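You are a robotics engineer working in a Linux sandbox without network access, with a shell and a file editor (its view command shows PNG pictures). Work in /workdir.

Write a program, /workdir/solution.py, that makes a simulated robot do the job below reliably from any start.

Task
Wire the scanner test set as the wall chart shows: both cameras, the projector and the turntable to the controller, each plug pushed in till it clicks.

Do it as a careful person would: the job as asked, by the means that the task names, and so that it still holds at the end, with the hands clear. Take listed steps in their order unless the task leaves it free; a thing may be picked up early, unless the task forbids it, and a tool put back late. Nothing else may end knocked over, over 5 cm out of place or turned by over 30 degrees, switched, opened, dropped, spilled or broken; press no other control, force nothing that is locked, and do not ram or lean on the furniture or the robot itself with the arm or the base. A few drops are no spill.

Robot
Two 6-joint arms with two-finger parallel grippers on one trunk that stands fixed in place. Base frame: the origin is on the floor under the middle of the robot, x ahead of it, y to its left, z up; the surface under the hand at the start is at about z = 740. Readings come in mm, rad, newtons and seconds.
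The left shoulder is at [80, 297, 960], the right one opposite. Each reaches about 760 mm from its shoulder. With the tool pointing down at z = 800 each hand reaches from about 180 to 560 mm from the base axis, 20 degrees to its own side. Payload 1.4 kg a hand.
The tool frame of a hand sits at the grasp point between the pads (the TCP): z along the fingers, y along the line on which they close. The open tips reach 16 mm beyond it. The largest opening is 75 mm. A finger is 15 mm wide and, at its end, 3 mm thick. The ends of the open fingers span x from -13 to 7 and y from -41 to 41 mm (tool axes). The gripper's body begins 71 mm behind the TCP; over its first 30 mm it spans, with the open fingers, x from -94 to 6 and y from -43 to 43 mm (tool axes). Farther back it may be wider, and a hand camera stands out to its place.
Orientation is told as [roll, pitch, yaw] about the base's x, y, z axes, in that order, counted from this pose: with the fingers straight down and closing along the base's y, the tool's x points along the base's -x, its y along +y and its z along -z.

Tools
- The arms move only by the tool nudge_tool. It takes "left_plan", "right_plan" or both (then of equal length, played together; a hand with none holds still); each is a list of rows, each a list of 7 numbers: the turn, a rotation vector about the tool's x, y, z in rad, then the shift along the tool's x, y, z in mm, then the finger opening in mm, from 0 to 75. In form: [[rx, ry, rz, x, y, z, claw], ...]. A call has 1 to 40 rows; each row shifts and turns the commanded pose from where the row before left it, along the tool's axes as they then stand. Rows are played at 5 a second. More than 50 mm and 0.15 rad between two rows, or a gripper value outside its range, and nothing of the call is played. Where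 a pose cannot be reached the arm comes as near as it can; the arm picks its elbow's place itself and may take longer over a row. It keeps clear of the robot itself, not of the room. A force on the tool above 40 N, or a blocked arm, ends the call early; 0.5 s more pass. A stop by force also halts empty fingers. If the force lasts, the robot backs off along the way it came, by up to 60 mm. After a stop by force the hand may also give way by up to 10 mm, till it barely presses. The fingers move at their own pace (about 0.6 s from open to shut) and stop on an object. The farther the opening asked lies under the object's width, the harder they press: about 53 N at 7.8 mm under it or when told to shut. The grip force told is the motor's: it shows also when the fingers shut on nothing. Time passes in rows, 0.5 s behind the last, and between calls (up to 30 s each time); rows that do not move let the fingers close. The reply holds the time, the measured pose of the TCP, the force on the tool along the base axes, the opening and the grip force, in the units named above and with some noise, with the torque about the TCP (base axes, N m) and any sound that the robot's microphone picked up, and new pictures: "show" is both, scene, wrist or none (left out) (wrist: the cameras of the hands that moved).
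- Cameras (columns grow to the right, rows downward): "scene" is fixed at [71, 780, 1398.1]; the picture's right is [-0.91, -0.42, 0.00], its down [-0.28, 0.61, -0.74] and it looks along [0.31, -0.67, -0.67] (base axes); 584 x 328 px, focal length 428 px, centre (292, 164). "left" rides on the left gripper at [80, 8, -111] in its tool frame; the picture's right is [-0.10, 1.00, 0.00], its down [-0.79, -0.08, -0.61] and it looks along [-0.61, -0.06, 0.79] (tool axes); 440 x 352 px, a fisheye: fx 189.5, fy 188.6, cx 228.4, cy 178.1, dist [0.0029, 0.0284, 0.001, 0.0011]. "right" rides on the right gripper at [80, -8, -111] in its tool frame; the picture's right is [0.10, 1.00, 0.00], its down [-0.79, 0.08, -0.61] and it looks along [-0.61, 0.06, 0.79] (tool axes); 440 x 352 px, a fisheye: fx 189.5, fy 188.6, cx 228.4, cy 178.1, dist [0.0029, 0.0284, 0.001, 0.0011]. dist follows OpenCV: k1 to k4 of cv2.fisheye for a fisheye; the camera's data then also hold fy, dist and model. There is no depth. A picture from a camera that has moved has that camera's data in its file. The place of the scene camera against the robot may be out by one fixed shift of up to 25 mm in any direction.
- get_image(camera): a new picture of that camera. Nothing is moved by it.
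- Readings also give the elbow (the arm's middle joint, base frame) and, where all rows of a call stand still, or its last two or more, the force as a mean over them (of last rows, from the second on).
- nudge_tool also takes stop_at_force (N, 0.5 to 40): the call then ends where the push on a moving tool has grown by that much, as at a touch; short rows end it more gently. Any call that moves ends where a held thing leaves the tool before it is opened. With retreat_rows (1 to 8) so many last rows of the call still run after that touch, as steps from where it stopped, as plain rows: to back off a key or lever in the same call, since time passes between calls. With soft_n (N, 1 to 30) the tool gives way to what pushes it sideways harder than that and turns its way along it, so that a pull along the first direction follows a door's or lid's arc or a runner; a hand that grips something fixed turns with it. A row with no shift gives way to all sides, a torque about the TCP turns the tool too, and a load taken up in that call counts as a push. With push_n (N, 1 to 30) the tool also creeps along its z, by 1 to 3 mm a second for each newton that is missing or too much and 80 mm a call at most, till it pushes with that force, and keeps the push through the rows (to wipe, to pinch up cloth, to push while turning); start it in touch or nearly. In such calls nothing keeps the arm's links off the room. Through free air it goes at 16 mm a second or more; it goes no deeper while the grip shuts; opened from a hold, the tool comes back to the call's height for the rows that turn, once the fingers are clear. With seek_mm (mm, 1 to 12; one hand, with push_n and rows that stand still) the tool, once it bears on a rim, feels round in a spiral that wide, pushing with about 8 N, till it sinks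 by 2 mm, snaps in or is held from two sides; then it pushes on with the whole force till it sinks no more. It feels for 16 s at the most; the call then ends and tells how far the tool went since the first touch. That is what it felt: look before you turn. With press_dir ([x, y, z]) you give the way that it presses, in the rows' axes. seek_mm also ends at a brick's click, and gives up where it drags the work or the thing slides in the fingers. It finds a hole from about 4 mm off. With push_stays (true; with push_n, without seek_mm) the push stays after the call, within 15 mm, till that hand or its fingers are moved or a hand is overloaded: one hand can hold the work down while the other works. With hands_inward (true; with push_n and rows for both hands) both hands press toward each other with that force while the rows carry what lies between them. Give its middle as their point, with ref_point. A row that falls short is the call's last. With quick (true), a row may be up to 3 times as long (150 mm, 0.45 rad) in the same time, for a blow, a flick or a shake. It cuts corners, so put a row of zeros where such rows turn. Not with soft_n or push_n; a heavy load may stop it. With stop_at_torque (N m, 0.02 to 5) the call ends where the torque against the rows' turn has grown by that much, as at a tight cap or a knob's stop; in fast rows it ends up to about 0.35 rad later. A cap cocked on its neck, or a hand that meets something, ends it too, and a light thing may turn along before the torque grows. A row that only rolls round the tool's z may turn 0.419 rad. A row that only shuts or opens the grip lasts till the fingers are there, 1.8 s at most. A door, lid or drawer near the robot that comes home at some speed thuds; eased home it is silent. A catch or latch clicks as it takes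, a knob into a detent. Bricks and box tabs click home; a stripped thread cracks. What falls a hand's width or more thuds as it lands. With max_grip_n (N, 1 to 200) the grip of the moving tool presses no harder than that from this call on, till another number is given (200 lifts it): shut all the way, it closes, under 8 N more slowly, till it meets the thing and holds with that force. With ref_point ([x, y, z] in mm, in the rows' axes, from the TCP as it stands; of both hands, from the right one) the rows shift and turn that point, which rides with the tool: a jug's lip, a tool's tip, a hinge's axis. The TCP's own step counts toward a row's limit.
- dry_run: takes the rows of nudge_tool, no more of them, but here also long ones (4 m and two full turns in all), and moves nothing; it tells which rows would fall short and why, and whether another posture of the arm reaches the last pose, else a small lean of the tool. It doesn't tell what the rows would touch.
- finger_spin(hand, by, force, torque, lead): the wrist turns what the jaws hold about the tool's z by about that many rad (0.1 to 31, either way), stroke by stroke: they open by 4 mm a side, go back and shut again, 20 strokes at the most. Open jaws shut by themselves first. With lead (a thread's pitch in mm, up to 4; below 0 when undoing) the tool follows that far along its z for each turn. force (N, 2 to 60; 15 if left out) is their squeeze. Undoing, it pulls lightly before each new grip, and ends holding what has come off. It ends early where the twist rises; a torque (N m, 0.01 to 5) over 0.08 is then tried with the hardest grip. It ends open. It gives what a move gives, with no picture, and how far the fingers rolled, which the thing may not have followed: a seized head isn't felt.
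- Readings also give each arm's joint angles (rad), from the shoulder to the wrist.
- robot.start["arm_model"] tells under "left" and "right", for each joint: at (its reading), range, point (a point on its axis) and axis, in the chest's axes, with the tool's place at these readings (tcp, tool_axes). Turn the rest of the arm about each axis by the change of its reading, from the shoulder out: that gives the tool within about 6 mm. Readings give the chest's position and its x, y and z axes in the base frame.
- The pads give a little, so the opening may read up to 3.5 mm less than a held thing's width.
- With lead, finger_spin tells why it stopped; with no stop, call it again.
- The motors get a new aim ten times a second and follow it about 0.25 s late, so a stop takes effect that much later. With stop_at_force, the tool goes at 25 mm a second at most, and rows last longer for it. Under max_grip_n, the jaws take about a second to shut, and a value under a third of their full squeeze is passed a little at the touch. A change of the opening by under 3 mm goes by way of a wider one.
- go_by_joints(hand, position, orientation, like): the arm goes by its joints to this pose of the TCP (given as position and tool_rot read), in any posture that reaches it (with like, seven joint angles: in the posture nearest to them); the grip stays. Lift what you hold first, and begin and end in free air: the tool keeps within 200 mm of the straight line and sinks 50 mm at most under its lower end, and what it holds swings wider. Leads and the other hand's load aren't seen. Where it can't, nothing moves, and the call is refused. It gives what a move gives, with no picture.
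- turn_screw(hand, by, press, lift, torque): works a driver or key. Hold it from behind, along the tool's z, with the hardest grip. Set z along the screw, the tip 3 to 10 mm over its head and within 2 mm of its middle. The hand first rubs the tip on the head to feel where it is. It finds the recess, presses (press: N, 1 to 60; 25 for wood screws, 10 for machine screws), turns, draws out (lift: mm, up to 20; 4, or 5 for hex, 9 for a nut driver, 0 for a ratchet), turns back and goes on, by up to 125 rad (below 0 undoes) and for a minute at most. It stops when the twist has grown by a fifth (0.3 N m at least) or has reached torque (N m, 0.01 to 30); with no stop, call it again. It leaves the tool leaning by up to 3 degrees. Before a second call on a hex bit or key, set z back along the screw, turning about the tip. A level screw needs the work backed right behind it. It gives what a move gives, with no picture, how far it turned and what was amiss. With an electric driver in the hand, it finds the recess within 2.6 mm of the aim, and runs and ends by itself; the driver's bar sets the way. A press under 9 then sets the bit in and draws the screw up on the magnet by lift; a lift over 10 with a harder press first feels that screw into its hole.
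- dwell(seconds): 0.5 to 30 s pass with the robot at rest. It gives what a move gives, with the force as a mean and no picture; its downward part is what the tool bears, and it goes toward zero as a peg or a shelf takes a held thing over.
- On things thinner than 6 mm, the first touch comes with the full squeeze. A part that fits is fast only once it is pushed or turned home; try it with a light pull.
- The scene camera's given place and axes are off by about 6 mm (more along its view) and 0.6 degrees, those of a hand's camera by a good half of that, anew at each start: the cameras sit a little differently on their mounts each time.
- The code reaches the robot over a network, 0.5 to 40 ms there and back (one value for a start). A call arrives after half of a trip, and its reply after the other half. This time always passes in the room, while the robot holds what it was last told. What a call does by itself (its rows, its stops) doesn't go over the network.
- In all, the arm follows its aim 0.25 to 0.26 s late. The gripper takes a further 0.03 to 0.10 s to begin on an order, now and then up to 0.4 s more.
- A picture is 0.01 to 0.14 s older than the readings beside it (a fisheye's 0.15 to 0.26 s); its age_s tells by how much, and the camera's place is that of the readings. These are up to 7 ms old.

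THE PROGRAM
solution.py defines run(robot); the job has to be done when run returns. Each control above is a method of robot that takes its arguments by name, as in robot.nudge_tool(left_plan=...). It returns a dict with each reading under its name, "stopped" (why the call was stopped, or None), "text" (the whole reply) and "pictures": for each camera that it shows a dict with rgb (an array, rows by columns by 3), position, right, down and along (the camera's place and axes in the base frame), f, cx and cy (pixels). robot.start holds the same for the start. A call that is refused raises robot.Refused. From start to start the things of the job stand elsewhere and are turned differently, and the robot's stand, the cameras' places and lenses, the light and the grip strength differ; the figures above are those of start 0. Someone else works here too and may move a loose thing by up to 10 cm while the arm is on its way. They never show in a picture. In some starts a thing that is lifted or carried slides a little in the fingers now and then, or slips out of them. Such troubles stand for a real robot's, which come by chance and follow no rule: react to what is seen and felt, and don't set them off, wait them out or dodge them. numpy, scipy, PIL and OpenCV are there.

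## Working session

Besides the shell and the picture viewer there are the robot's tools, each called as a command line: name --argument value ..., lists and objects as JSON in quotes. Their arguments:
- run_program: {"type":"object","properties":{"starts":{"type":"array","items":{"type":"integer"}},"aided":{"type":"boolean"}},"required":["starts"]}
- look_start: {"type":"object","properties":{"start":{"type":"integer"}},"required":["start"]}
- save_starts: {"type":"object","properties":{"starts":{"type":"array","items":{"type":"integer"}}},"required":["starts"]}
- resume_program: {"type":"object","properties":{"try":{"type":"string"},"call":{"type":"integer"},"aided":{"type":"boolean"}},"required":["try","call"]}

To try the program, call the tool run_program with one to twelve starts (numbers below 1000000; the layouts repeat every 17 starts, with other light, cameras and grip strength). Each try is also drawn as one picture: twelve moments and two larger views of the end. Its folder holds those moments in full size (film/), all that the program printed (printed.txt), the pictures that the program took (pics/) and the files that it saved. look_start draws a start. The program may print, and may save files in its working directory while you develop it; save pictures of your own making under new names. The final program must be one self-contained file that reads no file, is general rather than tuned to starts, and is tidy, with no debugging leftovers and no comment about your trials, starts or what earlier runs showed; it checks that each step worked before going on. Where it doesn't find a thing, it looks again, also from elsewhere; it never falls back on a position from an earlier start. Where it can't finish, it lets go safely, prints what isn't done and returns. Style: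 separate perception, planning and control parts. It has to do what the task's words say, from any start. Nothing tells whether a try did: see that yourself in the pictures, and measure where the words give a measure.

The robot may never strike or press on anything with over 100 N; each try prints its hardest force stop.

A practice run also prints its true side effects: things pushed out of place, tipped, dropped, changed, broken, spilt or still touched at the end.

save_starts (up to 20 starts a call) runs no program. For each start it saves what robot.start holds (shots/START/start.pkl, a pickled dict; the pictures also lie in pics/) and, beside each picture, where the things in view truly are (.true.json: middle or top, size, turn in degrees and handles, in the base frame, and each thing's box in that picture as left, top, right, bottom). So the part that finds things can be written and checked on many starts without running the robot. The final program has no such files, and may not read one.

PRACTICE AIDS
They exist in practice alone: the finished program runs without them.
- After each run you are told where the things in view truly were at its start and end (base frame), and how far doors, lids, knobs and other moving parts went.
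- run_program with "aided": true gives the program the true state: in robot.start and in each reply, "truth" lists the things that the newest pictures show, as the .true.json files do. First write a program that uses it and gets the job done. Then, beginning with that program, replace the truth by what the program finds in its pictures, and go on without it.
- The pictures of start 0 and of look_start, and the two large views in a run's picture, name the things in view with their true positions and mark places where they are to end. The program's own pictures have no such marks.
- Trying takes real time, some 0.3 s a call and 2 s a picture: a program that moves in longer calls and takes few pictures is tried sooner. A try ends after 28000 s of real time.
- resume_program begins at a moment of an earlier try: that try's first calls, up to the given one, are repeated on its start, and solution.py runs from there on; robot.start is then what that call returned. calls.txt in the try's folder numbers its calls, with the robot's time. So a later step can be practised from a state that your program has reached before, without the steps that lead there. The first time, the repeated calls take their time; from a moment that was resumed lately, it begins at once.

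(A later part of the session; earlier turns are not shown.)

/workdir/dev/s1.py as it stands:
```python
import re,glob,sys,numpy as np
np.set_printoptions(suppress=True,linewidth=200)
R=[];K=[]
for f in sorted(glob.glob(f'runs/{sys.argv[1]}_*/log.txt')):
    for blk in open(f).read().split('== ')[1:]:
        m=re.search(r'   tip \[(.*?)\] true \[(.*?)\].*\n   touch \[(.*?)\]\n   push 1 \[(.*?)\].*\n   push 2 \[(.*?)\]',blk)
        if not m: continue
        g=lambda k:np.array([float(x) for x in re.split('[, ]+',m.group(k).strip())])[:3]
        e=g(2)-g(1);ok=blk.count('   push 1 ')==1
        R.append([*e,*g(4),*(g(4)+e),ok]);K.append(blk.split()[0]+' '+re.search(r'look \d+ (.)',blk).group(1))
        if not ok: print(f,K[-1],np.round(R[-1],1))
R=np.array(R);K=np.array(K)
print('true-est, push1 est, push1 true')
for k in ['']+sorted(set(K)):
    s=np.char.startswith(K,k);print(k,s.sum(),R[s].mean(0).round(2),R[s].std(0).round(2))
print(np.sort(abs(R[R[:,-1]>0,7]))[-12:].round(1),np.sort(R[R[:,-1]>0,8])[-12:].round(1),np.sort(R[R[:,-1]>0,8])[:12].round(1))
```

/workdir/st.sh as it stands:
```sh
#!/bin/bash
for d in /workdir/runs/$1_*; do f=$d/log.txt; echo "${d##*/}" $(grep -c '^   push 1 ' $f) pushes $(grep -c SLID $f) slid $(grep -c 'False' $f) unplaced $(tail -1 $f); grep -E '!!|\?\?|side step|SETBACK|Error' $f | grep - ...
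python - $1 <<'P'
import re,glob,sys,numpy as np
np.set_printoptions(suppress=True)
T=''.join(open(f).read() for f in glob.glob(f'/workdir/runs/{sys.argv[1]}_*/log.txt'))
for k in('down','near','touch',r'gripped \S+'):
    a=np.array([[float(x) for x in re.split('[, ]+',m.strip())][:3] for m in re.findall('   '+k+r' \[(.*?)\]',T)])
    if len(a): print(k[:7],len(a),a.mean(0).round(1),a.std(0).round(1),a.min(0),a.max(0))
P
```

run_program --starts '[65,116,76,77,78,79,80,81]' --aided true

```text
start 65: the program ran to its end; ended at 353 s after 320 calls; force stops 0; side effects: none; picture: runs/025_start65/film.png
truly, at the start (base frame, mm): green data lead middle [256.0, 202.0, 741.0]; green data plug middle [324.0, 23.0, 748.0], turned -99.0 degrees; green data plug middle [381.0, 349.0, 748.0], turned -100.0 degrees; grey trigger lead middle [367.0, 150.0, 744.0]; grey trigger plug middle [450.0, 106.0, 748.0], turned -71.0 degrees; grey trigger plug middle [406.0, 235.0, 748.0], turned -71.0 degrees; red drive lead middle [343.0, -152.0, 744.0]; red drive plug middle [389.0, -71.0, 748.0], turned -77.0 degrees; red drive plug middle [420.0, -204.0, 748.0], turned -77.0 degrees; green data lead middle [326.0, -133.0, 743.0]; green data plug middle [457.0, 9.0, 748.0], turned -103.0 degrees; green data plug middle [387.0, -316.0, 748.0], turned -102.0 degrees; fringe projector middle [574.0, 224.0, 795.0], turned -92.0 degrees; scan controller middle [569.0, 23.0, 784.0], turned -85.0 degrees; small turntable middle [572.0, -186.0, 787.0], turned -92.0 degrees; red camera middle [578.0, 382.0, 795.0], turned -90.0 degrees
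truly, at the end (base frame, mm): green data lead middle [411.0, 211.0, 758.0]; green data plug middle [496.0, 45.0, 780.0], turned -85.0 degrees; green data plug middle [508.0, 382.0, 780.0], turned -90.0 degrees; grey trigger lead middle [431.0, 163.0, 775.0]; grey trigger plug middle [489.0, 100.0, 780.0], turned -85.0 degrees; grey trigger plug middle [501.0, 226.0, 780.0], turned -92.0 degrees; red drive lead middle [435.0, -126.0, 773.0]; red drive plug middle [504.0, -67.0, 780.0], turned -86.0 degrees; red drive plug middle [500.0, -184.0, 780.0], turned -91.0 degrees; green data lead middle [407.0, -181.0, 758.0]; green data plug middle [501.0, -11.0, 780.0], turned -85.0 degrees; green data plug middle [508.0, -341.0, 780.0], turned -89.0 degrees; red camera middle [578.0, 382.0, 795.0], turned -90.0 degrees; black camera middle [579.0, -340.0, 795.0], turned -90.0 degrees; fringe projector middle [574.0, 224.0, 795.0], turned -92.0 degrees; small turntable middle [572.0, -186.0, 787.0], turned -92.0 degrees
All eight plugs are home.

start 116: the program ran to its end; ended at 363 s after 325 calls; force stops 0; side effects: none; picture: runs/025_start116/film.png
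truly, at the start (base frame, mm): green data lead middle [256.0, 202.0, 741.0]; green data plug middle [324.0, 23.0, 748.0], turned -99.0 degrees; green data plug middle [381.0, 349.0, 748.0], turned -100.0 degrees; grey trigger lead middle [367.0, 150.0, 744.0]; grey trigger plug middle [450.0, 106.0, 748.0], turned -71.0 degrees; grey trigger plug middle [406.0, 235.0, 748.0], turned -71.0 degrees; red drive lead middle [343.0, -152.0, 744.0]; red drive plug middle [389.0, -71.0, 748.0], turned -77.0 degrees; red drive plug middle [420.0, -204.0, 748.0], turned -77.0 degrees; green data lead middle [326.0, -133.0, 743.0]; green data plug middle [457.0, 9.0, 748.0], turned -103.0 degrees; green data plug middle [386.0, -316.0, 748.0], turned -102.0 degrees; fringe projector middle [574.0, 223.0, 795.0], turned -92.0 degrees; scan controller middle [569.0, 23.0, 784.0], turned -85.0 degrees; small turntable middle [572.0, -186.0, 787.0], turned -92.0 degrees; red camera middle [579.0, 381.0, 795.0], turned -90.0 degrees
truly, at the end (base frame, mm): green data lead middle [411.0, 210.0, 758.0]; green data plug middle [496.0, 44.0, 780.0], turned -85.0 degrees; green data plug middle [508.0, 381.0, 780.0], turned -90.0 degrees; grey trigger lead middle [430.0, 162.0, 776.0]; grey trigger plug middle [489.0, 100.0, 780.0], turned -85.0 degrees; grey trigger plug middle [501.0, 225.0, 780.0], turned -92.0 degrees; red drive lead middle [435.0, -126.0, 773.0]; red drive plug middle [505.0, -67.0, 780.0], turned -86.0 degrees; red drive plug middle [500.0, -184.0, 780.0], turned -92.0 degrees; green data lead middle [407.0, -181.0, 758.0]; green data plug middle [502.0, -11.0, 780.0], turned -85.0 degrees; green data plug middle [508.0, -341.0, 780.0], turned -89.0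 degrees; red camera middle [579.0, 381.0, 795.0], turned -90.0 degrees; black camera middle [579.0, -340.0, 795.0], turned -90.0 degrees; fringe projector middle [574.0, 223.0, 795.0], turned -92.0 degrees; small turntable middle [572.0, -186.0, 787.0], turned -92.0 degrees
All eight plugs are home.

start 76: the program ran to its end; ended at 329 s after 289 calls; force stops 0; side effects: none; picture: runs/025_start76/film.png
truly, at the start (base frame, mm): green data lead middle [288.0, 277.0, 743.0]; green data plug middle [358.0, 97.0, 748.0], turned -100.0 degrees; green data plug middle [411.0, 426.0, 748.0], turned -99.0 degrees; grey trigger lead middle [397.0, 144.0, 744.0]; grey trigger plug middle [466.0, 81.0, 748.0], turned -86.0 degrees; grey trigger plug middle [456.0, 217.0, 748.0], turned -86.0 degrees; red drive lead middle [391.0, -132.0, 744.0]; red drive plug middle [438.0, -52.0, 748.0], turned -77.0 degrees; red drive plug middle [467.0, -185.0, 748.0], turned -77.0 degrees; green data lead middle [350.0, -152.0, 743.0]; green data plug middle [445.0, 15.0, 748.0], turned -89.0 degrees; green data plug middle [450.0, -317.0, 748.0], turned -89.0 degrees; camera lens middle [390.0, -665.0, 765.0], turned -90.0 degrees; fringe projector middle [570.0, 284.0, 795.0], turned -97.0 degrees; scan controller middle [572.0, 80.0, 784.0], turned -88.0 degrees; black camera middle [558.0, -280.0, 795.0], turned -91.0 degrees
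truly, at the end (base frame, mm): green data lead middle [405.0, 263.0, 758.0]; green data plug middle [500.0, 105.0, 780.0], turned -87.0 degrees; green data plug middle [506.0, 436.0, 780.0], turned -82.0 degrees; grey trigger lead middle [433.0, 230.0, 773.0]; grey trigger plug middle [495.0, 161.0, 779.0], turned -89.0 degrees; grey trigger plug middle [498.0, 293.0, 780.0], turned -97.0 degrees; red drive lead middle [443.0, -81.0, 773.0]; red drive plug middle [503.0, -7.0, 779.0], turned -87.0 degrees; red drive plug middle [507.0, -151.0, 780.0], turned -89.0 degrees; green data lead middle [396.0, -115.0, 757.0]; green data plug middle [502.0, 49.0, 780.0], turned -87.0 degrees; green data plug middle [487.0, -279.0, 780.0], turned -91.0 degrees; red camera middle [576.0, 446.0, 795.0], turned -82.0 degrees; fringe projector middle [570.0, 284.0, 795.0], turned -97.0 degrees; black camera middle [558.0, -280.0, 795.0], turned -91.0 degrees; camera lens middle [390.0, -665.0, 765.0], turned -90.0 degrees
All eight plugs are home.

start 77: the program ran to its end; ended at 340 s after 315 calls; force stops 0; side effects: none; picture: runs/025_start77/film.png
truly, at the start (base frame, mm): green data lead middle [272.0, 231.0, 743.0]; green data plug middle [346.0, 53.0, 748.0], turned -98.0 degrees; green data plug middle [392.0, 381.0, 748.0], turned -98.0 degrees; grey trigger lead middle [302.0, 191.0, 744.0]; grey trigger plug middle [359.0, 118.0, 748.0], turned -95.0 degrees; grey trigger plug middle [371.0, 253.0, 748.0], turned -95.0 degrees; red drive lead middle [318.0, -134.0, 744.0]; red drive plug middle [392.0, -78.0, 748.0], turned -100.0 degrees; red drive plug middle [368.0, -212.0, 748.0], turned -100.0 degrees; green data lead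 middle [231.0, -145.0, 743.0]; green data plug middle [346.0, 10.0, 748.0], turned -96.0 degrees; green data plug middle [311.0, -320.0, 748.0], turned -96.0 degrees; scan controller middle [518.0, 15.0, 784.0], turned -95.0 degrees; fringe projector middle [516.0, 234.0, 795.0], turned -81.0 degrees; small turntable middle [506.0, -205.0, 787.0], turned -89.0 degrees; red camera middle [511.0, 374.0, 795.0], turned -91.0 degrees
truly, at the end (base frame, mm): green data lead middle [347.0, 214.0, 759.0]; green data plug middle [450.0, 47.0, 780.0], turned -94.0 degrees; green data plug middle [440.0, 376.0, 781.0], turned -91.0 degrees; grey trigger lead middle [381.0, 157.0, 772.0]; grey trigger plug middle [451.0, 101.0, 780.0], turned -90.0 degrees; grey trigger plug middle [444.0, 222.0, 780.0], turned -81.0 degrees; red drive lead middle [377.0, -134.0, 775.0]; red drive plug middle [442.0, -65.0, 780.0], turned -93.0 degrees; red drive plug middle [434.0, -207.0, 780.0], turned -89.0 degrees; green data lead middle [351.0, -166.0, 758.0]; green data plug middle [447.0, -10.0, 780.0], turned -93.0 degrees; green data plug middle [455.0, -326.0, 780.0], turned -89.0 degrees; red camera middle [511.0, 374.0, 795.0], turned -91.0 degrees; black camera middle [525.0, -325.0, 795.0], turned -89.0 degrees; fringe projector middle [516.0, 234.0, 795.0], turned -81.0 degrees; small turntable middle [506.0, -205.0, 787.0], turned -89.0 degrees
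All eight plugs are home.

start 78: the program ran to its end; ended at 375 s after 347 calls; force stops 0; side effects: none; picture: runs/025_start78/film.png
truly, at the start (base frame, mm): green data lead middle [234.0, 235.0, 743.0]; green data plug middle [324.0, 65.0, 748.0], turned -93.0 degrees; green data plug middle [339.0, 396.0, 748.0], turned -93.0 degrees; grey trigger lead middle [297.0, 208.0, 744.0]; grey trigger plug middle [354.0, 135.0, 748.0], turned -95.0 degrees; grey trigger plug middle [367.0, 270.0, 748.0], turned -95.0 degrees; red drive lead middle [309.0, -92.0, 744.0]; red drive plug middle [387.0, -43.0, 748.0], turned -105.0 degrees; red drive plug middle [352.0, -174.0, 748.0], turned -105.0 degrees; green data lead middle [289.0, -156.0, 743.0]; green data plug middle [388.0, 9.0, 748.0], turned -91.0 degrees; green data plug middle [385.0, -323.0, 748.0], turned -91.0 degrees; fringe projector middle [507.0, 300.0, 795.0], turned -93.0 degrees; red camera middle [509.0, 415.0, 795.0], turned -90.0 degrees; scan controller middle [516.0, 76.0, 784.0], turned -90.0 degrees; small turntable middle [518.0, -146.0, 787.0], turned -97.0 degrees
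truly, at the end (base frame, mm): green data lead middle [339.0, 259.0, 758.0]; green data plug middle [445.0, 104.0, 780.0], turned -90.0 degrees; green data plug middle [439.0, 415.0, 780.0], turned -91.0 degrees; grey trigger lead middle [362.0, 222.0, 759.0]; grey trigger plug middle [444.0, 160.0, 780.0], turned -90.0 degrees; grey trigger plug middle [397.0, 311.0, 748.0], turned -70.0 degrees; red drive lead middle [379.0, -70.0, 774.0]; red drive plug middle [443.0, -8.0, 780.0], turned -91.0 degrees; red drive plug middle [446.0, -137.0, 780.0], turned -96.0 degrees; green data lead middle [344.0, -114.0, 757.0]; green data plug middle [445.0, 48.0, 780.0], turned -91.0 degrees; green data plug middle [436.0, -283.0, 780.0], turned -93.0 degrees; red camera middle [509.0, 415.0, 795.0], turned -90.0 degrees; fringe projector middle [507.0, 300.0, 795.0], turned -93.0 degrees; black camera middle [506.0, -286.0, 795.0], turned -93.0 degrees; camera lens middle [340.0, -665.0, 765.0], turned -90.0 degrees
grey plug for LIGHT on the projector: it lies out of reach
grey plug for LIGHT on the projector: it lies out of reach
grey plug for LIGHT on the projector: it lies out of reach
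grey plug for LIGHT on the projector: it lies out of reach
grey plug for LIGHT on the projector: it lies out of reach
grey plug for LIGHT on the projector: it lies out of reach
grey plug for LIGHT on the projector: it lies out of reach
grey plug for LIGHT on the projector: it lies out of reach
grey plug for LIGHT on the projector: it lies out of reach
grey plug for LIGHT on the projector: it lies out of reach
grey plug for LIGHT on the projector: it lies out of reach
grey plug for LIGHT on the projector: it lies out of reach
grey plug for LIGHT on the projector: it lies out of reach
grey plug for LIGHT on the projector: it lies out of reach
grey plug for LIGHT on the projector: it lies out of reach
Not done: grey plug for LIGHT on the projector

start 79: the program ran to its end; ended at 320 s after 283 calls; force stops 0; side effects: none; picture: runs/025_start79/film.png
truly, at the start (base frame, mm): green data lead middle [316.0, 276.0, 743.0]; green data plug middle [394.0, 99.0, 748.0], turned -97.0 degrees; green data plug middle [433.0, 429.0, 748.0], turned -97.0 degrees; grey trigger lead middle [364.0, 212.0, 744.0]; grey trigger plug middle [446.0, 167.0, 748.0], turned -72.0 degrees; grey trigger plug middle [403.0, 296.0, 748.0], turned -72.0 degrees; red drive lead middle [362.0, -76.0, 744.0]; red drive plug middle [416.0, 0.0, 748.0], turned -82.0 degrees; red drive plug middle [434.0, -134.0, 748.0], turned -82.0 degrees; green data lead middle [336.0, -117.0, 743.0]; green data plug middle [419.0, 57.0, 748.0], turned -85.0 degrees; green data plug middle [449.0, -274.0, 748.0], turned -85.0 degrees; fringe projector middle [570.0, 284.0, 795.0], turned -97.0 degrees; scan controller middle [561.0, 65.0, 784.0], turned -92.0 degrees; red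 camera middle [573.0, 421.0, 795.0], turned -90.0 degrees; small turntable middle [557.0, -136.0, 787.0], turned -85.0 degrees
truly, at the end (base frame, mm): green data lead middle [397.0, 260.0, 758.0]; green data plug middle [492.0, 96.0, 780.0], turned -92.0 degrees; green data plug middle [503.0, 420.0, 780.0], turned -89.0 degrees; grey trigger lead middle [433.0, 226.0, 776.0]; grey trigger plug middle [492.0, 152.0, 780.0], turned -93.0 degrees; grey trigger plug middle [498.0, 292.0, 780.0], turned -96.0 degrees; red drive lead middle [421.0, -80.0, 775.0]; red drive plug middle [486.0, -16.0, 780.0], turned -92.0 degrees; red drive plug middle [485.0, -142.0, 780.0], turned -86.0 degrees; green data lead middle [401.0, -124.0, 758.0]; green data plug middle [490.0, 40.0, 780.0], turned -92.0 degrees; green data plug middle [505.0, -279.0, 780.0], turned -83.0 degrees; red camera middle [573.0, 421.0, 795.0], turned -90.0 degrees; fringe projector middle [570.0, 284.0, 795.0], turned -97.0 degrees; black camera middle [575.0, -271.0, 795.0], turned -84.0 degrees; camera lens middle [390.0, -665.0, 765.0], turned -90.0 degrees
All eight plugs are home.

start 80: the program ran to its end; ended at 424 s after 390 calls; force stops 0; side effects: none; picture: runs/025_start80/film.png
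truly, at the start (base frame, mm): green data lead middle [236.0, 211.0, 743.0]; green data plug middle [343.0, 50.0, 748.0], turned -87.0 degrees; green data plug middle [326.0, 382.0, 748.0], turned -87.0 degrees; grey trigger lead middle [315.0, 210.0, 744.0]; grey trigger plug middle [352.0, 125.0, 748.0], turned -109.0 degrees; grey trigger plug middle [398.0, 253.0, 748.0], turned -109.0 degrees; red drive lead middle [322.0, -100.0, 744.0]; red drive plug middle [411.0, -72.0, 748.0], turned -120.0 degrees; red drive plug middle [343.0, -190.0, 748.0], turned -120.0 degrees; green data lead middle [247.0, -172.0, 743.0]; green data plug middle [333.0, 1.0, 748.0], turned -86.0 degrees; green data plug middle [357.0, -330.0, 748.0], turned -86.0 degrees; small turntable middle [502.0, -190.0, 787.0], turned -90.0 degrees; fringe projector middle [520.0, 225.0, 795.0], turned -95.0 degrees; scan controller middle [529.0, 20.0, 784.0], turned -90.0 degrees; black camera middle [521.0, -349.0, 795.0], turned -94.0 degrees
truly, at the end (base frame, mm): green data lead middle [350.0, 201.0, 758.0]; green data plug middle [458.0, 48.0, 780.0], turned -90.0 degrees; green data plug middle [452.0, 360.0, 780.0], turned -86.0 degrees; grey trigger lead middle [387.0, 169.0, 773.0]; grey trigger plug middle [456.0, 104.0, 779.0], turned -90.0 degrees; grey trigger plug middle [447.0, 232.0, 780.0], turned -95.0 degrees; red drive lead middle [379.0, -123.0, 774.0]; red drive plug middle [457.0, -64.0, 780.0], turned -90.0 degrees; red drive plug middle [429.0, -189.0, 780.0], turned -91.0 degrees; green data lead middle [359.0, -174.0, 757.0]; green data plug middle [458.0, -9.0, 780.0], turned -89.0 degrees; green data plug middle [451.0, -345.0, 780.0], turned -94.0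 degrees; red camera middle [522.0, 364.0, 795.0], turned -86.0 degrees; black camera middle [521.0, -349.0, 795.0], turned -94.0 degrees; fringe projector middle [519.0, 225.0, 795.0], turned -95.0 degrees; small turntable middle [502.0, -190.0, 787.0], turned -90.0 degrees
green plug for CAM B on the controller: it slid in the fingers
All eight plugs are home.

start 81: the program ran to its end; ended at 355 s after 322 calls; force stops 0; side effects: none; picture: runs/025_start81/film.png
truly, at the start (base frame, mm): green data lead middle [248.0, 211.0, 743.0]; green data plug middle [307.0, 28.0, 748.0], turned -103.0 degrees; green data plug middle [380.0, 352.0, 748.0], turned -103.0 degrees; grey trigger lead middle [335.0, 254.0, 744.0]; grey trigger plug middle [358.0, 163.0, 748.0], turned -119.0 degrees; grey trigger plug middle [424.0, 282.0, 748.0], turned -119.0 degrees; red drive lead middle [332.0, -174.0, 744.0]; red drive plug middle [403.0, -114.0, 748.0], turned -97.0 degrees; red drive plug middle [386.0, -249.0, 748.0], turned -97.0 degrees; green data lead middle [283.0, -151.0, 743.0]; green data plug middle [403.0, 20.0, 748.0], turned -98.0 degrees; green data plug middle [359.0, -309.0, 748.0], turned -97.0 degrees; small turntable middle [513.0, -198.0, 787.0], turned -87.0 degrees; scan controller middle [507.0, 24.0, 784.0], turned -91.0 degrees; black camera middle [523.0, -318.0, 795.0], turned -94.0 degrees; fringe projector middle [527.0, 243.0, 795.0], turned -94.0 degrees
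truly, at the end (base frame, mm): green data lead middle [349.0, 219.0, 758.0]; green data plug middle [437.0, 54.0, 780.0], turned -91.0 degrees; green data plug middle [459.0, 380.0, 780.0], turned -90.0 degrees; grey trigger lead middle [383.0, 183.0, 776.0]; grey trigger plug middle [436.0, 110.0, 780.0], turned -92.0 degrees; grey trigger plug middle [455.0, 248.0, 780.0], turned -94.0 degrees; red drive lead middle [376.0, -132.0, 776.0]; red drive plug middle [433.0, -58.0, 780.0], turned -90.0 degrees; red drive plug middle [440.0, -202.0, 780.0], turned -87.0 degrees; green data lead middle [342.0, -176.0, 758.0]; green data plug middle [436.0, -2.0, 780.0], turned -92.0 degrees; green data plug middle [453.0, -313.0, 780.0], turned -93.0 degrees; black camera middle [524.0, -318.0, 795.0], turned -94.0 degrees; red camera middle [529.0, 380.0, 795.0], turned -90.0 degrees; small turntable middle [513.0, -198.0, 787.0], turned -87.0 degrees; fringe projector middle [527.0, 243.0, 795.0], turned -94.0 degrees
All eight plugs are home.
```

```bash
cd /workdir && cp dev/final_a.py solution.py; ./st.sh 025 | cut -c1-130; python dev/s1.py 025 | grep -v -E '^(green|grey|red)'
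```

```text
025_start116 8 pushes 0 slid 0 unplaced real 498 cpu 23
025_start65 8 pushes 0 slid 0 unplaced real 480 cpu 25
025_start76 8 pushes 0 slid 0 unplaced real 456 cpu 28
025_start77 8 pushes 0 slid 0 unplaced real 449 cpu 24
025_start78 7 pushes 0 slid 0 unplaced real 484 cpu 21
   SETBACK it lies out of reach
   SETBACK it lies out of reach
   SETBACK it lies out of reach
   SETBACK it lies out of reach
   SETBACK it lies out of reach
   SETBACK it lies out of reach
   SETBACK it lies out of reach
   SETBACK it lies out of reach
   SETBACK it lies out of reach
   SETBACK it lies out of reach
   SETBACK it lies out of reach
   SETBACK it lies out of reach
   SETBACK it lies out of reach
   SETBACK it lies out of reach
   SETBACK it lies out of reach
025_start79 8 pushes 0 slid 0 unplaced real 435 cpu 26
025_start80 9 pushes 1 slid 0 unplaced real 551 cpu 23
   SETBACK it slid in the fingers
025_start81 8 pushes 0 slid 0 unplaced real 478 cpu 28
down 72 [0.7 0.  0.7] [1.3 1.3 0.9] [-1.7 -2.4 -1.1] [3.8 3.2 3. ]
near 64 [-5.8  0.2 -0.9] [0.9 0.9 0.7] [-7.4 -1.5 -2.4] [-3.7  2.2  0.9]
touch 64 [-1.5  0.1 -0.7] [0.9 0.9 0.9] [-3.6 -1.6 -2.2] [1.  2.  1.6]
gripped 72 [-0.9  0.  -0.3] [1.1 0.  0.8] [-4.1  0.  -1.9] [1.  0.  1.4]
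runs/025_start80/log.txt green l [-1.6 -1.1  0.8  1.  -2.4  0.3 -0.6 -3.5  1.1  0. ]
true-est, push1 est, push1 true
 63 [-0.04 -0.1   0.37  0.82  0.09  0.6   0.78 -0.02  0.98  0.98] [1.22 0.88 0.81 0.94 0.87 0.94 1.18 1.05 1.03 0.12]
[1.3 1.3 1.4 1.4 1.4 1.4 1.5 1.6 1.6 1.7 2.2 2.6] [1.9 2.1 2.2 2.2 2.2 2.3 2.3 2.6 2.6 3.  3.4 4.1] [-1.  -0.6 -0.5 -0.3 -0.2 -0.2 -0.2 -0.1 -0.1 -0.1 -0.   0. ]
```

```bash
cd /workdir && ls && wc -l src/* && cat src/50_plan.py
```

```text
__pycache__
dev
lg.sh
mk.sh
mont.py
pics
runs
shots
solution.py
src
st.sh
start0
tr.py
v
   79 src/10_geometry.py
   35 src/15_chain.py
  143 src/20_models.py
  167 src/30_view.py
  241 src/40_world.py
  169 src/45_plugs.py
  213 src/50_plan.py
  160 src/60_hand.py
  403 src/70_task.py
 1610 total
# ============================================================================
# Planning
# ============================================================================

SIDES = {"left": 1, "right": -1}
TOOL_DOWN = np.diag([-1.0, 1.0, -1.0, 1.0])
TRAVEL_Z = BENCH_Z + 140
GRASP_OPENING = 36.0
CABLE_OVERHANG = 100.0      # how far behind a seated plug its cable hangs in the fingers' way
CABLE_ROOM = 30.0           # how far beside that cable a plug can be grasped freely
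SIDE_STEP = 16.0            # how far a cable between the fingers may be bent aside
RETRY_OFFSETS = ((0, 0), (0, 2), (0, -1.8), (1.7, 0), (-1.7, 0), (0, 3.8), (0, -3.5))   # y, z off a socket's middle
FINGER_END = pose((7, 0, 16))
HAND_FRONT = [(x, side * y, z) for side in (-1, 1)       # tool axes: the fingers' and the gripper's leading edge
              for x, y, z in np.linspace((-13, 22, 16), (-94, 43, -71), 6)]


def leaning(position, pitch, yaw=0):
    """Tool pose with the fingers raised forward from straight down by `pitch` degrees."""
    return pose(position, (0, 0, np.radians(yaw))) @ pose(turn=(0, -np.radians(pitch), 0)) @ TOOL_DOWN


# Grasps are poses of the tool in a plug's frame. Only the first keeps the fingers off the device
# when the plug goes home; the steep ones serve to lay a plug where the first can be reached.
GRASP = leaning((-10, 0, 10.7), 35)
STEEP_GRASPS = [leaning((-6, 0, 11), pitch, yaw) for yaw in (0, 180) for pitch in (20, 10, 0, -10, -20)]


def above(frame, grasp, height=36):
    return pose((0, 0, height)) @ frame @ grasp


def mirrored(side, x, y, height, pitch, yaw=0):
    """A pose given for the left hand, for either hand."""
    return leaning((x, SIDES[side] * y, BENCH_Z + height), pitch, SIDES[side] * yaw)


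def parking(side):
    return mirrored(side, 330, 380, 200, 25)


def sides_for(y):
    """Both sides, the nearer first."""
    return sorted(SIDES, key=lambda side: -SIDES[side] * y)


def at_height(frame, z):
    return pose((0, 0, max(z - frame[2, 3], 0))) @ frame


def lying(x, y, yaw):
    return pose((x, y, LYING_Z), (0, 0, yaw))


def levelled(frame):
    """The frame of a plug that lies on the bench right under this one."""
    return lying(*frame[:2, 3], yaw_of(frame))


def route(start, end):
    """Waypoints for an empty hand: over the top of the devices, unless the way is short."""
    if np.linalg.norm((end - start)[:2, 3]) < 30 and np.linalg.norm(twist_between(start, end)[3:]) < 0.3:
        return [end]
    return [at_height(start, TRAVEL_Z), at_height(end, TRAVEL_Z), end]


def room_ahead(world, points):
    """How far these points are from the front of the nearest device that stands in their way."""
    room = np.inf
    for name, frame in world.frames.items():
        x, y, z = carry(inverse(frame), points).T
        facing = (abs(y) < DEVICES[name].width / 2 + 20) & (z < DEVICE_HEIGHT + 15)
        room = min([room, *-x[facing]])
    return room


def stand_off(world, tool):
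    """An empty hand's pose, drawn back if it would touch a device."""
    return pose((min(room_ahead(world, carry(tool, HAND_FRONT)) - 4, 0), 0, 0)) @ tool


class Plug:
    """One end of a lead, and the socket that it belongs in."""

    def __init__(self, kind, frame, device, label):
        self.kind, self.frame, self.device, self.label = kind, frame, device, label
        self.has_clicked = self.seated = False
        self.retry_offsets = itertools.cycle(RETRY_OFFSETS)

    def __str__(self):
        return f"{self.kind.colour} plug for {self.label} on the {self.device}"

    def socket(self, world):
        return world.socket(self.device, self.label)

    def seat(self, world):
        return self.socket(world) @ pose((-PLUG_HALF[0], 0, 0))

    def leading_points(self, frame, hold):
        return np.vstack([carry(frame @ inverse(hold), HAND_FRONT), (frame @ self.kind.tip)[:3, 3]])


def sockets_for(colour):
    """The (device, label) that the plugs of one colour go to, lead by lead."""
    return [(device, label) for label, lead, far in WIRING if lead == colour for device in ("controller", far)]


def plan_plugs(world, kind, frames, cable):
    """Gives each plug of one kind its socket, so that each lead joins like labels; in the order of the work."""
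    sockets = sockets_for(kind.colour)

    def askew(one, other):
        between = inverse(frames[one]) @ frames[other]
        return min(abs(between[0, 3]) / 20 + abs(yaw_of(between)) / 0.1, 5)

    def lead_cost(one, other):
        """Where two cables touch, plugs that lie abreast are taken for the ends of one lead."""
        return cable[one, other] / 40 + min(askew(one, other), askew(other, one))

    def cost(order):
        carried = sum(distance(frames[k], world.socket(*socket)) for k, socket in zip(order, sockets))
        return carried / 300 + sum(map(lead_cost, order[::2], order[1::2]))

    order = min(itertools.permutations(range(len(frames))), key=cost)
    log('pairing', np.round(sorted(map(cost, [o for o in itertools.permutations(range(len(frames))) if o[1::2] == order[1::2]])), 1))  # DEV
    plugs = [Plug(kind, frames[k], *socket) for k, socket in zip(order, sockets)]
    foremost_first = sorted(zip(plugs[::2], plugs[1::2]), key=lambda lead: -lead[0].frame[0, 3])
    return [plug for lead in foremost_first for plug in lead]


def beside_cable(world, plug, frame, other):
    """Where a plug lying at `frame` is, seen from the cable that hangs from `other` once that is seated.

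    Gives how far it is back along the cable, how far aside toward its own socket, and that direction.
    """
    seat = other.seat(world)
    along, aside, _ = carry(inverse(seat), frame[:3, 3])
    side = np.sign(carry(inverse(seat), plug.seat(world)[:3, 3])[1])
    return -along, side * aside, side * seat[:3, 1]


def lack_of_room(world, plug, frame, others):
    """How much too close a plug lying at `frame` is to the cables of other leads' plugs, once these are seated."""
    places = [beside_cable(world, plug, frame, other) for other in others if other.label != plug.label]
    return max([0, *(CABLE_ROOM + 15 - aside - max(back - CABLE_OVERHANG, 0) for back, aside, _ in places)])


def work_order(world, plugs):
    """Reorders the leads where the cable of one would come to hang over a plug of a later one."""
    leads = list(zip(plugs[::2], plugs[1::2]))

    def hindrance(first, later):
        lack = max(lack_of_room(world, plug, plug.frame, leads[first]) for plug in leads[later])
        return lack ** 2 + 50 * (first > later)

    order = min(itertools.permutations(range(len(leads))),
                key=lambda order: sum(hindrance(*pair) for pair in itertools.combinations(order, 2)))
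    return [plug for k in order for plug in leads[k]]


def side_step(world, plug, others):
    """A spot a little aside for a plug that lies so that the fingers would catch a seated lead; else None."""
    for other in others:
        back, aside, direction = beside_cable(world, plug, plug.frame, other)
        if other.seated and other.label != plug.label and back < CABLE_OVERHANG and abs(aside) < CABLE_ROOM:
            return pose(SIDE_STEP * direction) @ levelled(plug.frame)
    return None


def match_sightings(plugs, sightings, reach):
    """Which sighting shows which plug, if few of them have moved and none by more than `reach`."""
    costs = np.full((len(plugs), len(sightings) + len(plugs)), np.sqrt(reach) + 4)
    for row, plug in enumerate(plugs):
        for column, (score, frame) in enumerate(sightings):
            costs[row, column] = np.sqrt(distance(plug.frame, frame)) + 50 * max(0.8 - score, 0)
    return {plugs[row]: sightings[column]
            for row, column in zip(*linear_sum_assignment(costs)) if column < len(sightings)}


def clear_of_devices(world, plug, hold, frame):
    """A held plug's frame, drawn back if the plug or the hand would come close to a device."""
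    return pose((min(room_ahead(world, plug.leading_points(frame, hold)) - 15, 0), 0, 0)) @ frame


def carry_route(world, plug, hold, others, start, end):
    """Frames that a held plug passes from `start` to `end`, clear of the devices and the seated plugs."""
    line = moved(start, np.linspace(0, 1, 7)[:, None] * twist_between(start, end))
    crossed = any((abs(carry(inverse(other.seat(world)), line[:, :3, 3])[:, :2] - (-20, 0)) < (75, 30)).all(1).any()
                  for other in others if other.seated)
    height = BENCH_Z + SOCKET_Z + 24 if crossed else max(end[2, 3], LYING_Z + 25)
    frames = [at_height(frame, height) for frame in line]
    return [frames[0], *(clear_of_devices(world, plug, hold, frame) for frame in frames[1:-1]), frames[-1], end]


def laying_pose(spot, hold):
    """A plug's frame for letting it go at `spot`, nose up where the hand would be too steep otherwise."""
    tilt = np.clip(np.radians(15) - np.arcsin(inverse(hold)[0, 2]), 0, np.radians(25))
    frame = spot @ pose((0, 0, 2 + 12 * tilt), (0, -tilt, 0))
    finger = inverse(hold) @ FINGER_END
    return at_height(frame @ finger, BENCH_Z + 3) @ inverse(finger)


def laying_spots(view, world, plug, others, grasp, nearest):
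    """Places at or beyond `nearest` to lay a plug down, the best first."""
    spots = moved(nearest, twist_grid(range(0, 50, 10), span(60, 6)))
    hold = inverse(grasp)
    cramped = [max(12 - room_ahead(world, plug.leading_points(laying_pose(spot, hold), hold)), 0) for spot in spots]
    overhung = [lack_of_room(world, plug, spot, [other for other in others if other.seated]) for spot in spots]
    costs = (distance(spots, nearest) + 0.5 * distance(spots, plug.seat(world))
             + 600 * clutter_at(view, plug, spots) + 20 * np.array(cramped) + 2 * np.array(overhung))
    return spots[np.argsort(costs)]
```

```bash
cd /workdir && cat src/70_task.py
```

```text
# ============================================================================
# The job
# ============================================================================

WALL_POSES = ((430, 450, 340, 55), (400, 520, 380, 65, 15), (430, 380, 400, 70))
DEVICE_LOOKS = ((350, 130, 190, 45), (390, 300, 130, 45), (340, 40, 170, 40), (320, 220, 240, 45))
BENCH_LOOKS = (((330, 110, 150, 10), (330, 340, 150, 10)),
               ((370, 20, 150, 30), (370, 220, 150, 30), (370, 430, 150, 30)),
               ((300, 60, 200, 5), (300, 280, 200, 5), (310, 480, 200, 5)))
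PLUG_WIDTH = 17.1   # what the opening reads with a plug held
PUSHES = (1, 2, 3, 4.5, 7, 9, 11, 12.5, 14, 15.5, 17)   # N
PULLS = (0, 1.5, 3, 4.5, 6)                             # N
PUSH_TRAVEL = 42.0  # mm that a push may go past the face of a device that slides


class Setback(Exception):
    """A step did not work; the text says which."""


class Cell:
    """The robot's two hands and what it knows of the bench."""

    def __init__(self, robot):
        arms = {side: ArmModel(robot.start, side) for side in SIDES}
        self.hands = {side: Hand(robot, side, arm) for side, arm in arms.items()}
        self.world = World(arms)
        self.plugs = []

    def look(self, hand, held=()):
        view = hand.view()
        seated = [(plug.seat(self.world), plug.kind.box) for plug in self.plugs if plug.seated]
        view.placed = self.world.observe(view, hand.side, hand.joints, [*seated, *held])
        if view.placed:
            hand.trim = view.camera @ inverse(hand.model.tool(hand.joints) @ hand.model.mount)
        return view

    def travel(self, hand, goal):
        if distance(goal, hand.tool) > 60:
            hand.trim = np.eye(4)
        hand.move(*route(hand.tool, stand_off(self.world, goal)), step=35)
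        hand.anchor()

    def park(self, *sides):
        for side in sides:
            if distance(parking(side), self.hands[side].tool) > 40:
                self.travel(self.hands[side], parking(side))

    def take(self, side):
        """One hand, with the other out of its way."""
        self.park(*SIDES.keys() - {side})
        return self.hands[side]

    def look_from(self, side, tool):
        hand = self.take(side)
        self.travel(hand, tool)
        return self.look(hand)

    def calibrate(self, hand):
        """Finds the camera's place on the hand, holding the fingers up against the wall."""
        for place in WALL_POSES:
            hand.move(mirrored(hand.side, *place), step=40)
            shots = []
            for opening in (75, GRASP_OPENING, PLUG_WIDTH):
                hand.grip(opening)
                shots.append((hand.width, hand.picture()))
            if hand.model.calibrate_mount(shots):
                return
        raise Setback(f"the {hand.side} hand's camera does not show its fingers")

    def survey(self):
        """Finds the devices and the plugs, and settles which plug goes where."""
        for side in SIDES:
            placed = 0
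            for place in DEVICE_LOOKS:
                if placed < 2:
                    placed += self.look_from(side, mirrored(side, *place)).placed
        views, sightings = [], {colour: [] for colour in PLUG_TYPES}
        for places in BENCH_LOOKS:
            for side, place in itertools.product(reversed(SIDES), places):
                view = self.look_from(side, mirrored(side, *place))
                if view.placed:
                    views.append(view)
                    for colour, kind in PLUG_TYPES.items():
                        sightings[colour] = distinct(sightings[colour] + find_lying_plugs(view, self.world, kind))
            for c, f in sightings.items(): log(c, [(round(float(s.score), 2), pl(s.frame)) for s in f])  # DEV
            missing = [name for name in DEVICES if name not in self.world.frames]
            missing += [f"a {colour} plug" for colour, found in sightings.items()
                        if sum(sighting.score > 0.68 for sighting in found) < len(sockets_for(colour))]
            if not missing:
                break
        else:
            raise Setback("not found: " + ", ".join(missing))
        for colour in dict.fromkeys(colour for _, colour, _ in WIRING):
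            frames = [sighting.frame for sighting in sightings[colour][:len(sockets_for(colour))]]
            kind = PLUG_TYPES[colour]
            self.plugs += plan_plugs(self.world, kind, frames, cable_distances(views, kind, frames))
        self.plugs = work_order(self.world, self.plugs)

    def locate(self, view, plug, reach):
        """Updates the loose plugs of this one's kind from a picture. Tells whether this one was seen."""
        loose = [other for other in self.plugs if other.kind is plug.kind and not other.seated]
        found = find_lying_plugs(view, self.world, plug.kind)
        log('   locate', pl(plug.frame), [(round(float(s.score), 2), pl(s.frame)) for s in found])  # DEV
        seen = match_sightings(loose, found, reach)
        stuck = find_socketed_plug(view, plug.kind, plug.seat(self.world))
        if stuck.score > (seen[plug].score if plug in seen else 0.55):
            seen[plug] = stuck
        elif plug in seen:
            plug.has_clicked = False
        for other, (_, frame) in seen.items():
            if other is plug or (distance(other.frame, frame) < 40 and distance(view.camera, frame) < 230):
                other.frame = frame
        return plug in seen

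    def search(self, plug):
        """Looks for a plug from farther off."""
        for aside, reach in ((0, 150), (-90, 200), (90, 200), (-200, 400), (200, 400)):
            y = np.clip(plug.frame[1, 3] + aside, -480, 480)
            for x, pitch in ((370, 35), (320, 10)):
                if self.locate(self.look_from(sides_for(y)[0], leaning((x, y, BENCH_Z + 150), pitch)), plug, reach):
                    return
        raise Setback("it is nowhere to be seen")

    def can_grasp(self, hand, plug, grasp):
        tool = plug.frame @ grasp
        return room_ahead(self.world, carry(tool, HAND_FRONT)) > -3 and hand.reaches(above(plug.frame, grasp), tool)

    def choose_grasp(self, plug):
        seat = plug.seat(self.world)
        for side in sides_for(plug.frame[1, 3] + seat[1, 3]):
            hand = self.take(side)
            for grasp in (GRASP, *STEEP_GRASPS):
                if self.can_grasp(hand, plug, grasp):
                    return hand, grasp
        raise Setback("it lies out of reach")

    def approach(self, plug):
        """Brings a hand over the plug, wherever it is by now."""
        for _ in range(5):
            hand, grasp = self.choose_grasp(plug)
            expected, hand.opening = plug.frame, GRASP_OPENING
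            self.travel(hand, above(plug.frame, grasp))
            if not self.locate(self.look(hand), plug, 130):
                self.search(plug)
            elif distance(expected, plug.frame) < 12 and abs(yaw_of(inverse(expected) @ plug.frame)) < 0.3:
                if self.can_grasp(hand, plug, grasp):
                    return hand, grasp
        raise Setback("the hand did not get over it")

    def bring_forward(self, hand, plug, grasp):
        """Lays a plug where it can be grasped for plugging in."""
        x, y = min(plug.frame[0, 3], plug.seat(self.world)[0, 3] - 50), plug.frame[1, 3]
        view = self.look_from(hand.side, leaning((max(x + 20, 330), y, TRAVEL_Z), 30))
        ahead = yaw_of(plug.seat(self.world))
        while x < 420 and not hand.reaches(lying(x - 15, y, ahead) @ GRASP):
            x += 12
        turn = yaw_of(inverse(plug.frame) @ plug.seat(self.world))
        for left_to_turn in (0, 0.35 * turn, 0.65 * turn):
            spot = laying_spots(view, self.world, plug, self.plugs, grasp, lying(x, y, ahead - left_to_turn))[0]
            if hand.reaches(above(plug.frame, grasp), laying_pose(spot, inverse(grasp)) @ grasp):
                log('   lay at', pl(spot), 'grasp pitch', round(57.3 * np.arcsin(grasp[0, 2])))  # DEV
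                self.travel(hand, above(plug.frame, grasp))
                HeldPlug(self, hand, plug, grasp).lay_down(spot)
                return
        raise Setback("there is no place to lay it")

    def let_go(self, hand):
        hand.relax()
        hand.grip(GRASP_OPENING)
        hand.move(pose((0, 0, 36)) @ hand.tool, step=10)

    def is_seated(self, view, plug):
        seat = plug.seat(self.world)
        score, frame = find_socketed_plug(view, plug.kind, seat)
        log('   seated?', plug.label, plug.device, round(float(score), 2), rel(seat, frame))  # DEV
        return score > 0.5 and distance(frame, seat) < 4.5

    def connect(self, plug):
        log('==', plug, pl(plug.frame), 'call', CALLS[0]); checkpoint(self)  # DEV
        hand, grasp = self.approach(plug)
        if grasp is not GRASP:
            self.bring_forward(hand, plug, grasp)
            return
        spot = side_step(self.world, plug, self.plugs)
        held = HeldPlug(self, hand, plug, grasp)
        if spot is not None:
            log('   side step', pl(spot))  # DEV
            held.lay_down(spot)
            return
        if not held.plug_in():
            held.give_up()
            raise Setback("it slid in the fingers" if held.has_slid else "it did not go in")
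        plug.has_clicked, plug.frame = True, plug.seat(self.world)
        self.let_go(hand)
        plug.seated = self.is_seated(self.look(hand), plug)
        if not plug.seated:
            raise Setback("it clicked, but is not seen in its socket")

    def inspect(self):
        """Looks at every seated plug once more; from close by if there is any doubt."""
        for side in SIDES:
            near = [plug for plug in self.plugs if plug.seated
                    and sides_for(plug.seat(self.world)[1, 3] - self.world.frames["controller"][1, 3])[0] == side]
            if near:
                x, y, _ = np.mean([plug.seat(self.world)[:3, 3] for plug in near], axis=0)
                view = self.look_from(side, leaning((x - 60, y, TRAVEL_Z), 45))
                for plug in [plug for plug in near if not self.is_seated(view, plug)]:
                    plug.seated = self.is_seated(self.look_from(side, above(plug.seat(self.world), GRASP)), plug)

    def let_all_go(self):
        for hand in self.hands.values():
            if hand.opening == 0:
                self.let_go(hand)

    def wire(self):
        for _ in range(3):
            for plug, _ in itertools.product(self.plugs, range(5)):
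                try:
                    if not plug.seated:
                        self.connect(plug)
                except Setback as setback:
                    print(f"{plug}: {setback}")
                    log('   SETBACK', setback)  # DEV
                    self.let_all_go()
            self.inspect()
            if all(plug.seated for plug in self.plugs):
                return


class HeldPlug:
    """A plug in a hand. Making one picks the plug up, from just above it."""

    def __init__(self, cell, hand, plug, grasp):
        self.cell, self.world, self.hand, self.plug = cell, cell.world, hand, plug
        hand.move(above(plug.frame, grasp, 18), step=8)
        score, frame = follow_plug(cell.look(hand), plug.kind, plug.frame)
        log('   follow', round(float(score), 2), rel(plug.frame, frame))  # DEV
        if score < PLUG_SCORE_LIMIT:
            raise Setback("it is no longer where it was")
        plug.frame = frame
        self.refuge = clear_of_devices(self.world, plug, inverse(grasp), levelled(frame))   # where to lay it back
        goal = frame @ grasp
        if not hand.move(goal, step=3):
            goal = at_height(goal, hand.tool[2, 3] + 1)     # the fingertips have met the bench
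        log('   down', rel(frame @ pose(grasp[:3, 3]), hand.tool)[:3], hand.force)  # DEV
        hand.settle(goal, (2.5, 2.5, 1.5))
        hand.grip(0)
        if abs(hand.width - PLUG_WIDTH) > 1.2:
            raise Setback(f"the fingers closed to {hand.width} mm, which is not its width")
        cell.look(hand, [(frame, plug.kind.box)])
        x, _, z, _, pitch, _ = twist_between(np.eye(4), grasp @ inverse(hand.tool) @ frame)
        self.hold = self.first_hold = inverse(grasp) @ pose((x, 0, z), (0, pitch, 0))
        log('   gripped', hand.width, rel(inverse(grasp), self.hold), 'est', rel(plug.socket(self.world), self.frame @ plug.kind.tip), 'true', true_tip(plug, frame))  # DEV

    @property
    def frame(self):
        return self.hand.tool @ self.hold

    @property
    def nose_end(self):
        """The end of the plug's nose in the tool's axes."""
        return (self.hold @ self.plug.kind.tip)[:3, 3]

    @property
    def tip(self):
        """The end of the plug's nose in the axes of its socket."""
        return (inverse(self.plug.socket(self.world)) @ self.frame @ self.plug.kind.tip)[:3, 3]

    @property
    def has_slid(self):
        """Whether the plug sits so askew or so far back that the fingers would keep it from going home."""
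        slide = twist_between(np.eye(4), GRASP @ self.hold)
        return slide[0] < -6.5 or not -0.12 < slide[4] < 0.2

    def tool_for(self, depth, offset=(0, 0)):
        return self.plug.socket(self.world) @ pose((depth, *offset)) @ inverse(self.hold @ self.plug.kind.tip)

    def check(self):
        self.plug.frame = levelled(self.frame)
        if self.hand.width < PLUG_WIDTH - 4 or "left the" in str(self.hand.reply["stopped"]):
            raise Setback("it slipped out of the fingers")

    def measure(self):
        """Looks at the socket and at how the plug sits in the fingers."""
        self.check()
        hand, kind = self.hand, self.plug.kind
        view = self.cell.look(hand, [(self.frame, kind.box)])
        frame = find_held_plug(view, kind, hand.tool @ self.first_hold)
        view.rec.update(plug=frame, prior=hand.tool @ self.first_hold, kind=kind.colour, end=(self.plug.device, self.plug.label))  # DEV
        self.hold = inverse(hand.tool) @ frame
        log('   tip', rel(self.plug.socket(self.world), frame @ kind.tip), 'true', true_tip(self.plug, frame), 'SLID' * int(self.has_slid))  # DEV

    def carry_to(self, goal):
        """Tells whether the plug got there; a lead may hold the hand back."""
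        frames = carry_route(self.world, self.plug, self.hold, self.cell.plugs, self.frame, goal)
        self.hand.move(*(frame @ inverse(self.hold) for frame in frames), step=12)
        self.check()
        return distance(self.frame, goal) < 18

    def lay_down(self, spot):
        goal = laying_pose(spot, self.hold)
        if distance(self.frame, goal) > 22:
            self.carry_to(pose((0, 0, 6)) @ goal)
        self.hand.move(goal @ inverse(self.hold), step=4)
        self.check()
        self.cell.let_go(self.hand)

    def line_up(self, offset):
        """Brings the nose to just before the socket, looking on the way."""
        for _ in range(6):
            depth, aside = self.tip[0], np.linalg.norm(self.tip[1:] - offset)
            if depth > -9 and aside < 4:
                return True
            if depth > -35 and aside < 15:
                goal = self.tool_for(-5 if aside < 7 else -12, offset)
                self.hand.move(goal, step=4)
                log('   near', (self.tip - (0, *offset)).round(1))  # DEV
                self.hand.settle(goal, (3, 1.5, 1.5))
            elif not self.carry_to(self.tool_for(-20) @ self.hold):
                self.refuge = pose(SIDE_STEP * unit((levelled(self.frame) - self.refuge)[:3, 3])) @ self.refuge
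                break
            self.measure()
            if self.has_slid:
                break
        return False

    def push(self, offset):
        """Pushes harder step by step, keeping the plug in line, till it clicks. A light device may give way first."""
        hand, correction = self.hand, np.zeros(6)
        hand.clicked = False
        if self.tip[0] < -2:
            hand.move(self.tool_for(-1, offset), step=3)
        log('   touch', (self.tip - (0, *offset)).round(1))  # DEV
        for force in (*PUSHES, *[PUSHES[-1]] * 5):
            depth = self.tip[0]
            correction += 0.6 * (hand.joints_for(self.tool_for(depth, offset)) - hand.joints)
            done = hand.press(self.tool_for(depth + 2, offset), force * self.plug.socket(self.world)[:3, 0],
                              self.nose_end, correction)
            log('   push', force, rel(self.plug.socket(self.world), self.frame @ self.plug.kind.tip), hand.force, hand.width)  # DEV
            self.check()
            stalled = force == PUSHES[-1] and self.tip[0] < depth + 1
            if hand.clicked or stalled or not done or self.tip[0] > PUSH_TRAVEL:
                break
        hand.relax()
        self.world.pushed(self.plug.device, max(self.tip[0] - self.plug.kind.nose - 3, 0))
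        return hand.clicked

    def draw_out(self):
        """Draws a plug that has not latched out of its socket, gently. Tells whether it came."""
        for force in PULLS:
            if self.tip[0] > -2:
                self.hand.press(self.frame @ pose((-6, 0, 0)) @ inverse(self.hold), -force * self.frame[:3, 0],
                                self.nose_end)
                log('   pull', force, self.tip.round(1), self.hand.force)  # DEV
                self.check()
        if self.tip[0] > -2:
            self.hand.relax()
            return False
        self.hand.move(self.tool_for(-16), step=4)
        self.check()
        self.hand.anchor()
        return True

    def plug_in(self):
        """Tells whether the plug has latched. One that is well held and has entered gets a second push."""
        plug = self.plug
        for attempt in range(2):
            offset = next(plug.retry_offsets) if attempt else (0, 0)
            if self.has_slid or not self.line_up(offset):
                break
            for _ in range(2):
                if self.push(offset):
                    return True
                self.measure()
                if self.hand.clicked or (plug.has_clicked and self.tip[0] > plug.kind.nose - 4):
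                    return True
                if self.tip[0] < 4 or self.has_slid:
                    break
                offset = self.tip[1:]
            self.draw_out()
        return False

    def give_up(self):
        """Lays the plug back on the bench, unless it sticks in its socket."""
        if self.tip[0] > -2 and np.linalg.norm(self.tip[1:]) < 8 and not self.draw_out():
            self.cell.let_go(self.hand)
        else:
            self.lay_down(self.refuge)


def run(robot):
    cell = Cell(robot)
    try:
        for hand in cell.hands.values():
            cell.calibrate(hand)
        cell.survey()
        cell.wire()
    except (Setback, robot.Refused) as trouble:
        print("Stopped early:", trouble)
    cell.let_all_go()
    cell.park(*SIDES)
    undone = [str(plug) for plug in cell.plugs if not plug.seated] if cell.plugs else ["all plugs"]
    print("Not done: " + "; ".join(undone) if undone else "All eight plugs are home.")
```

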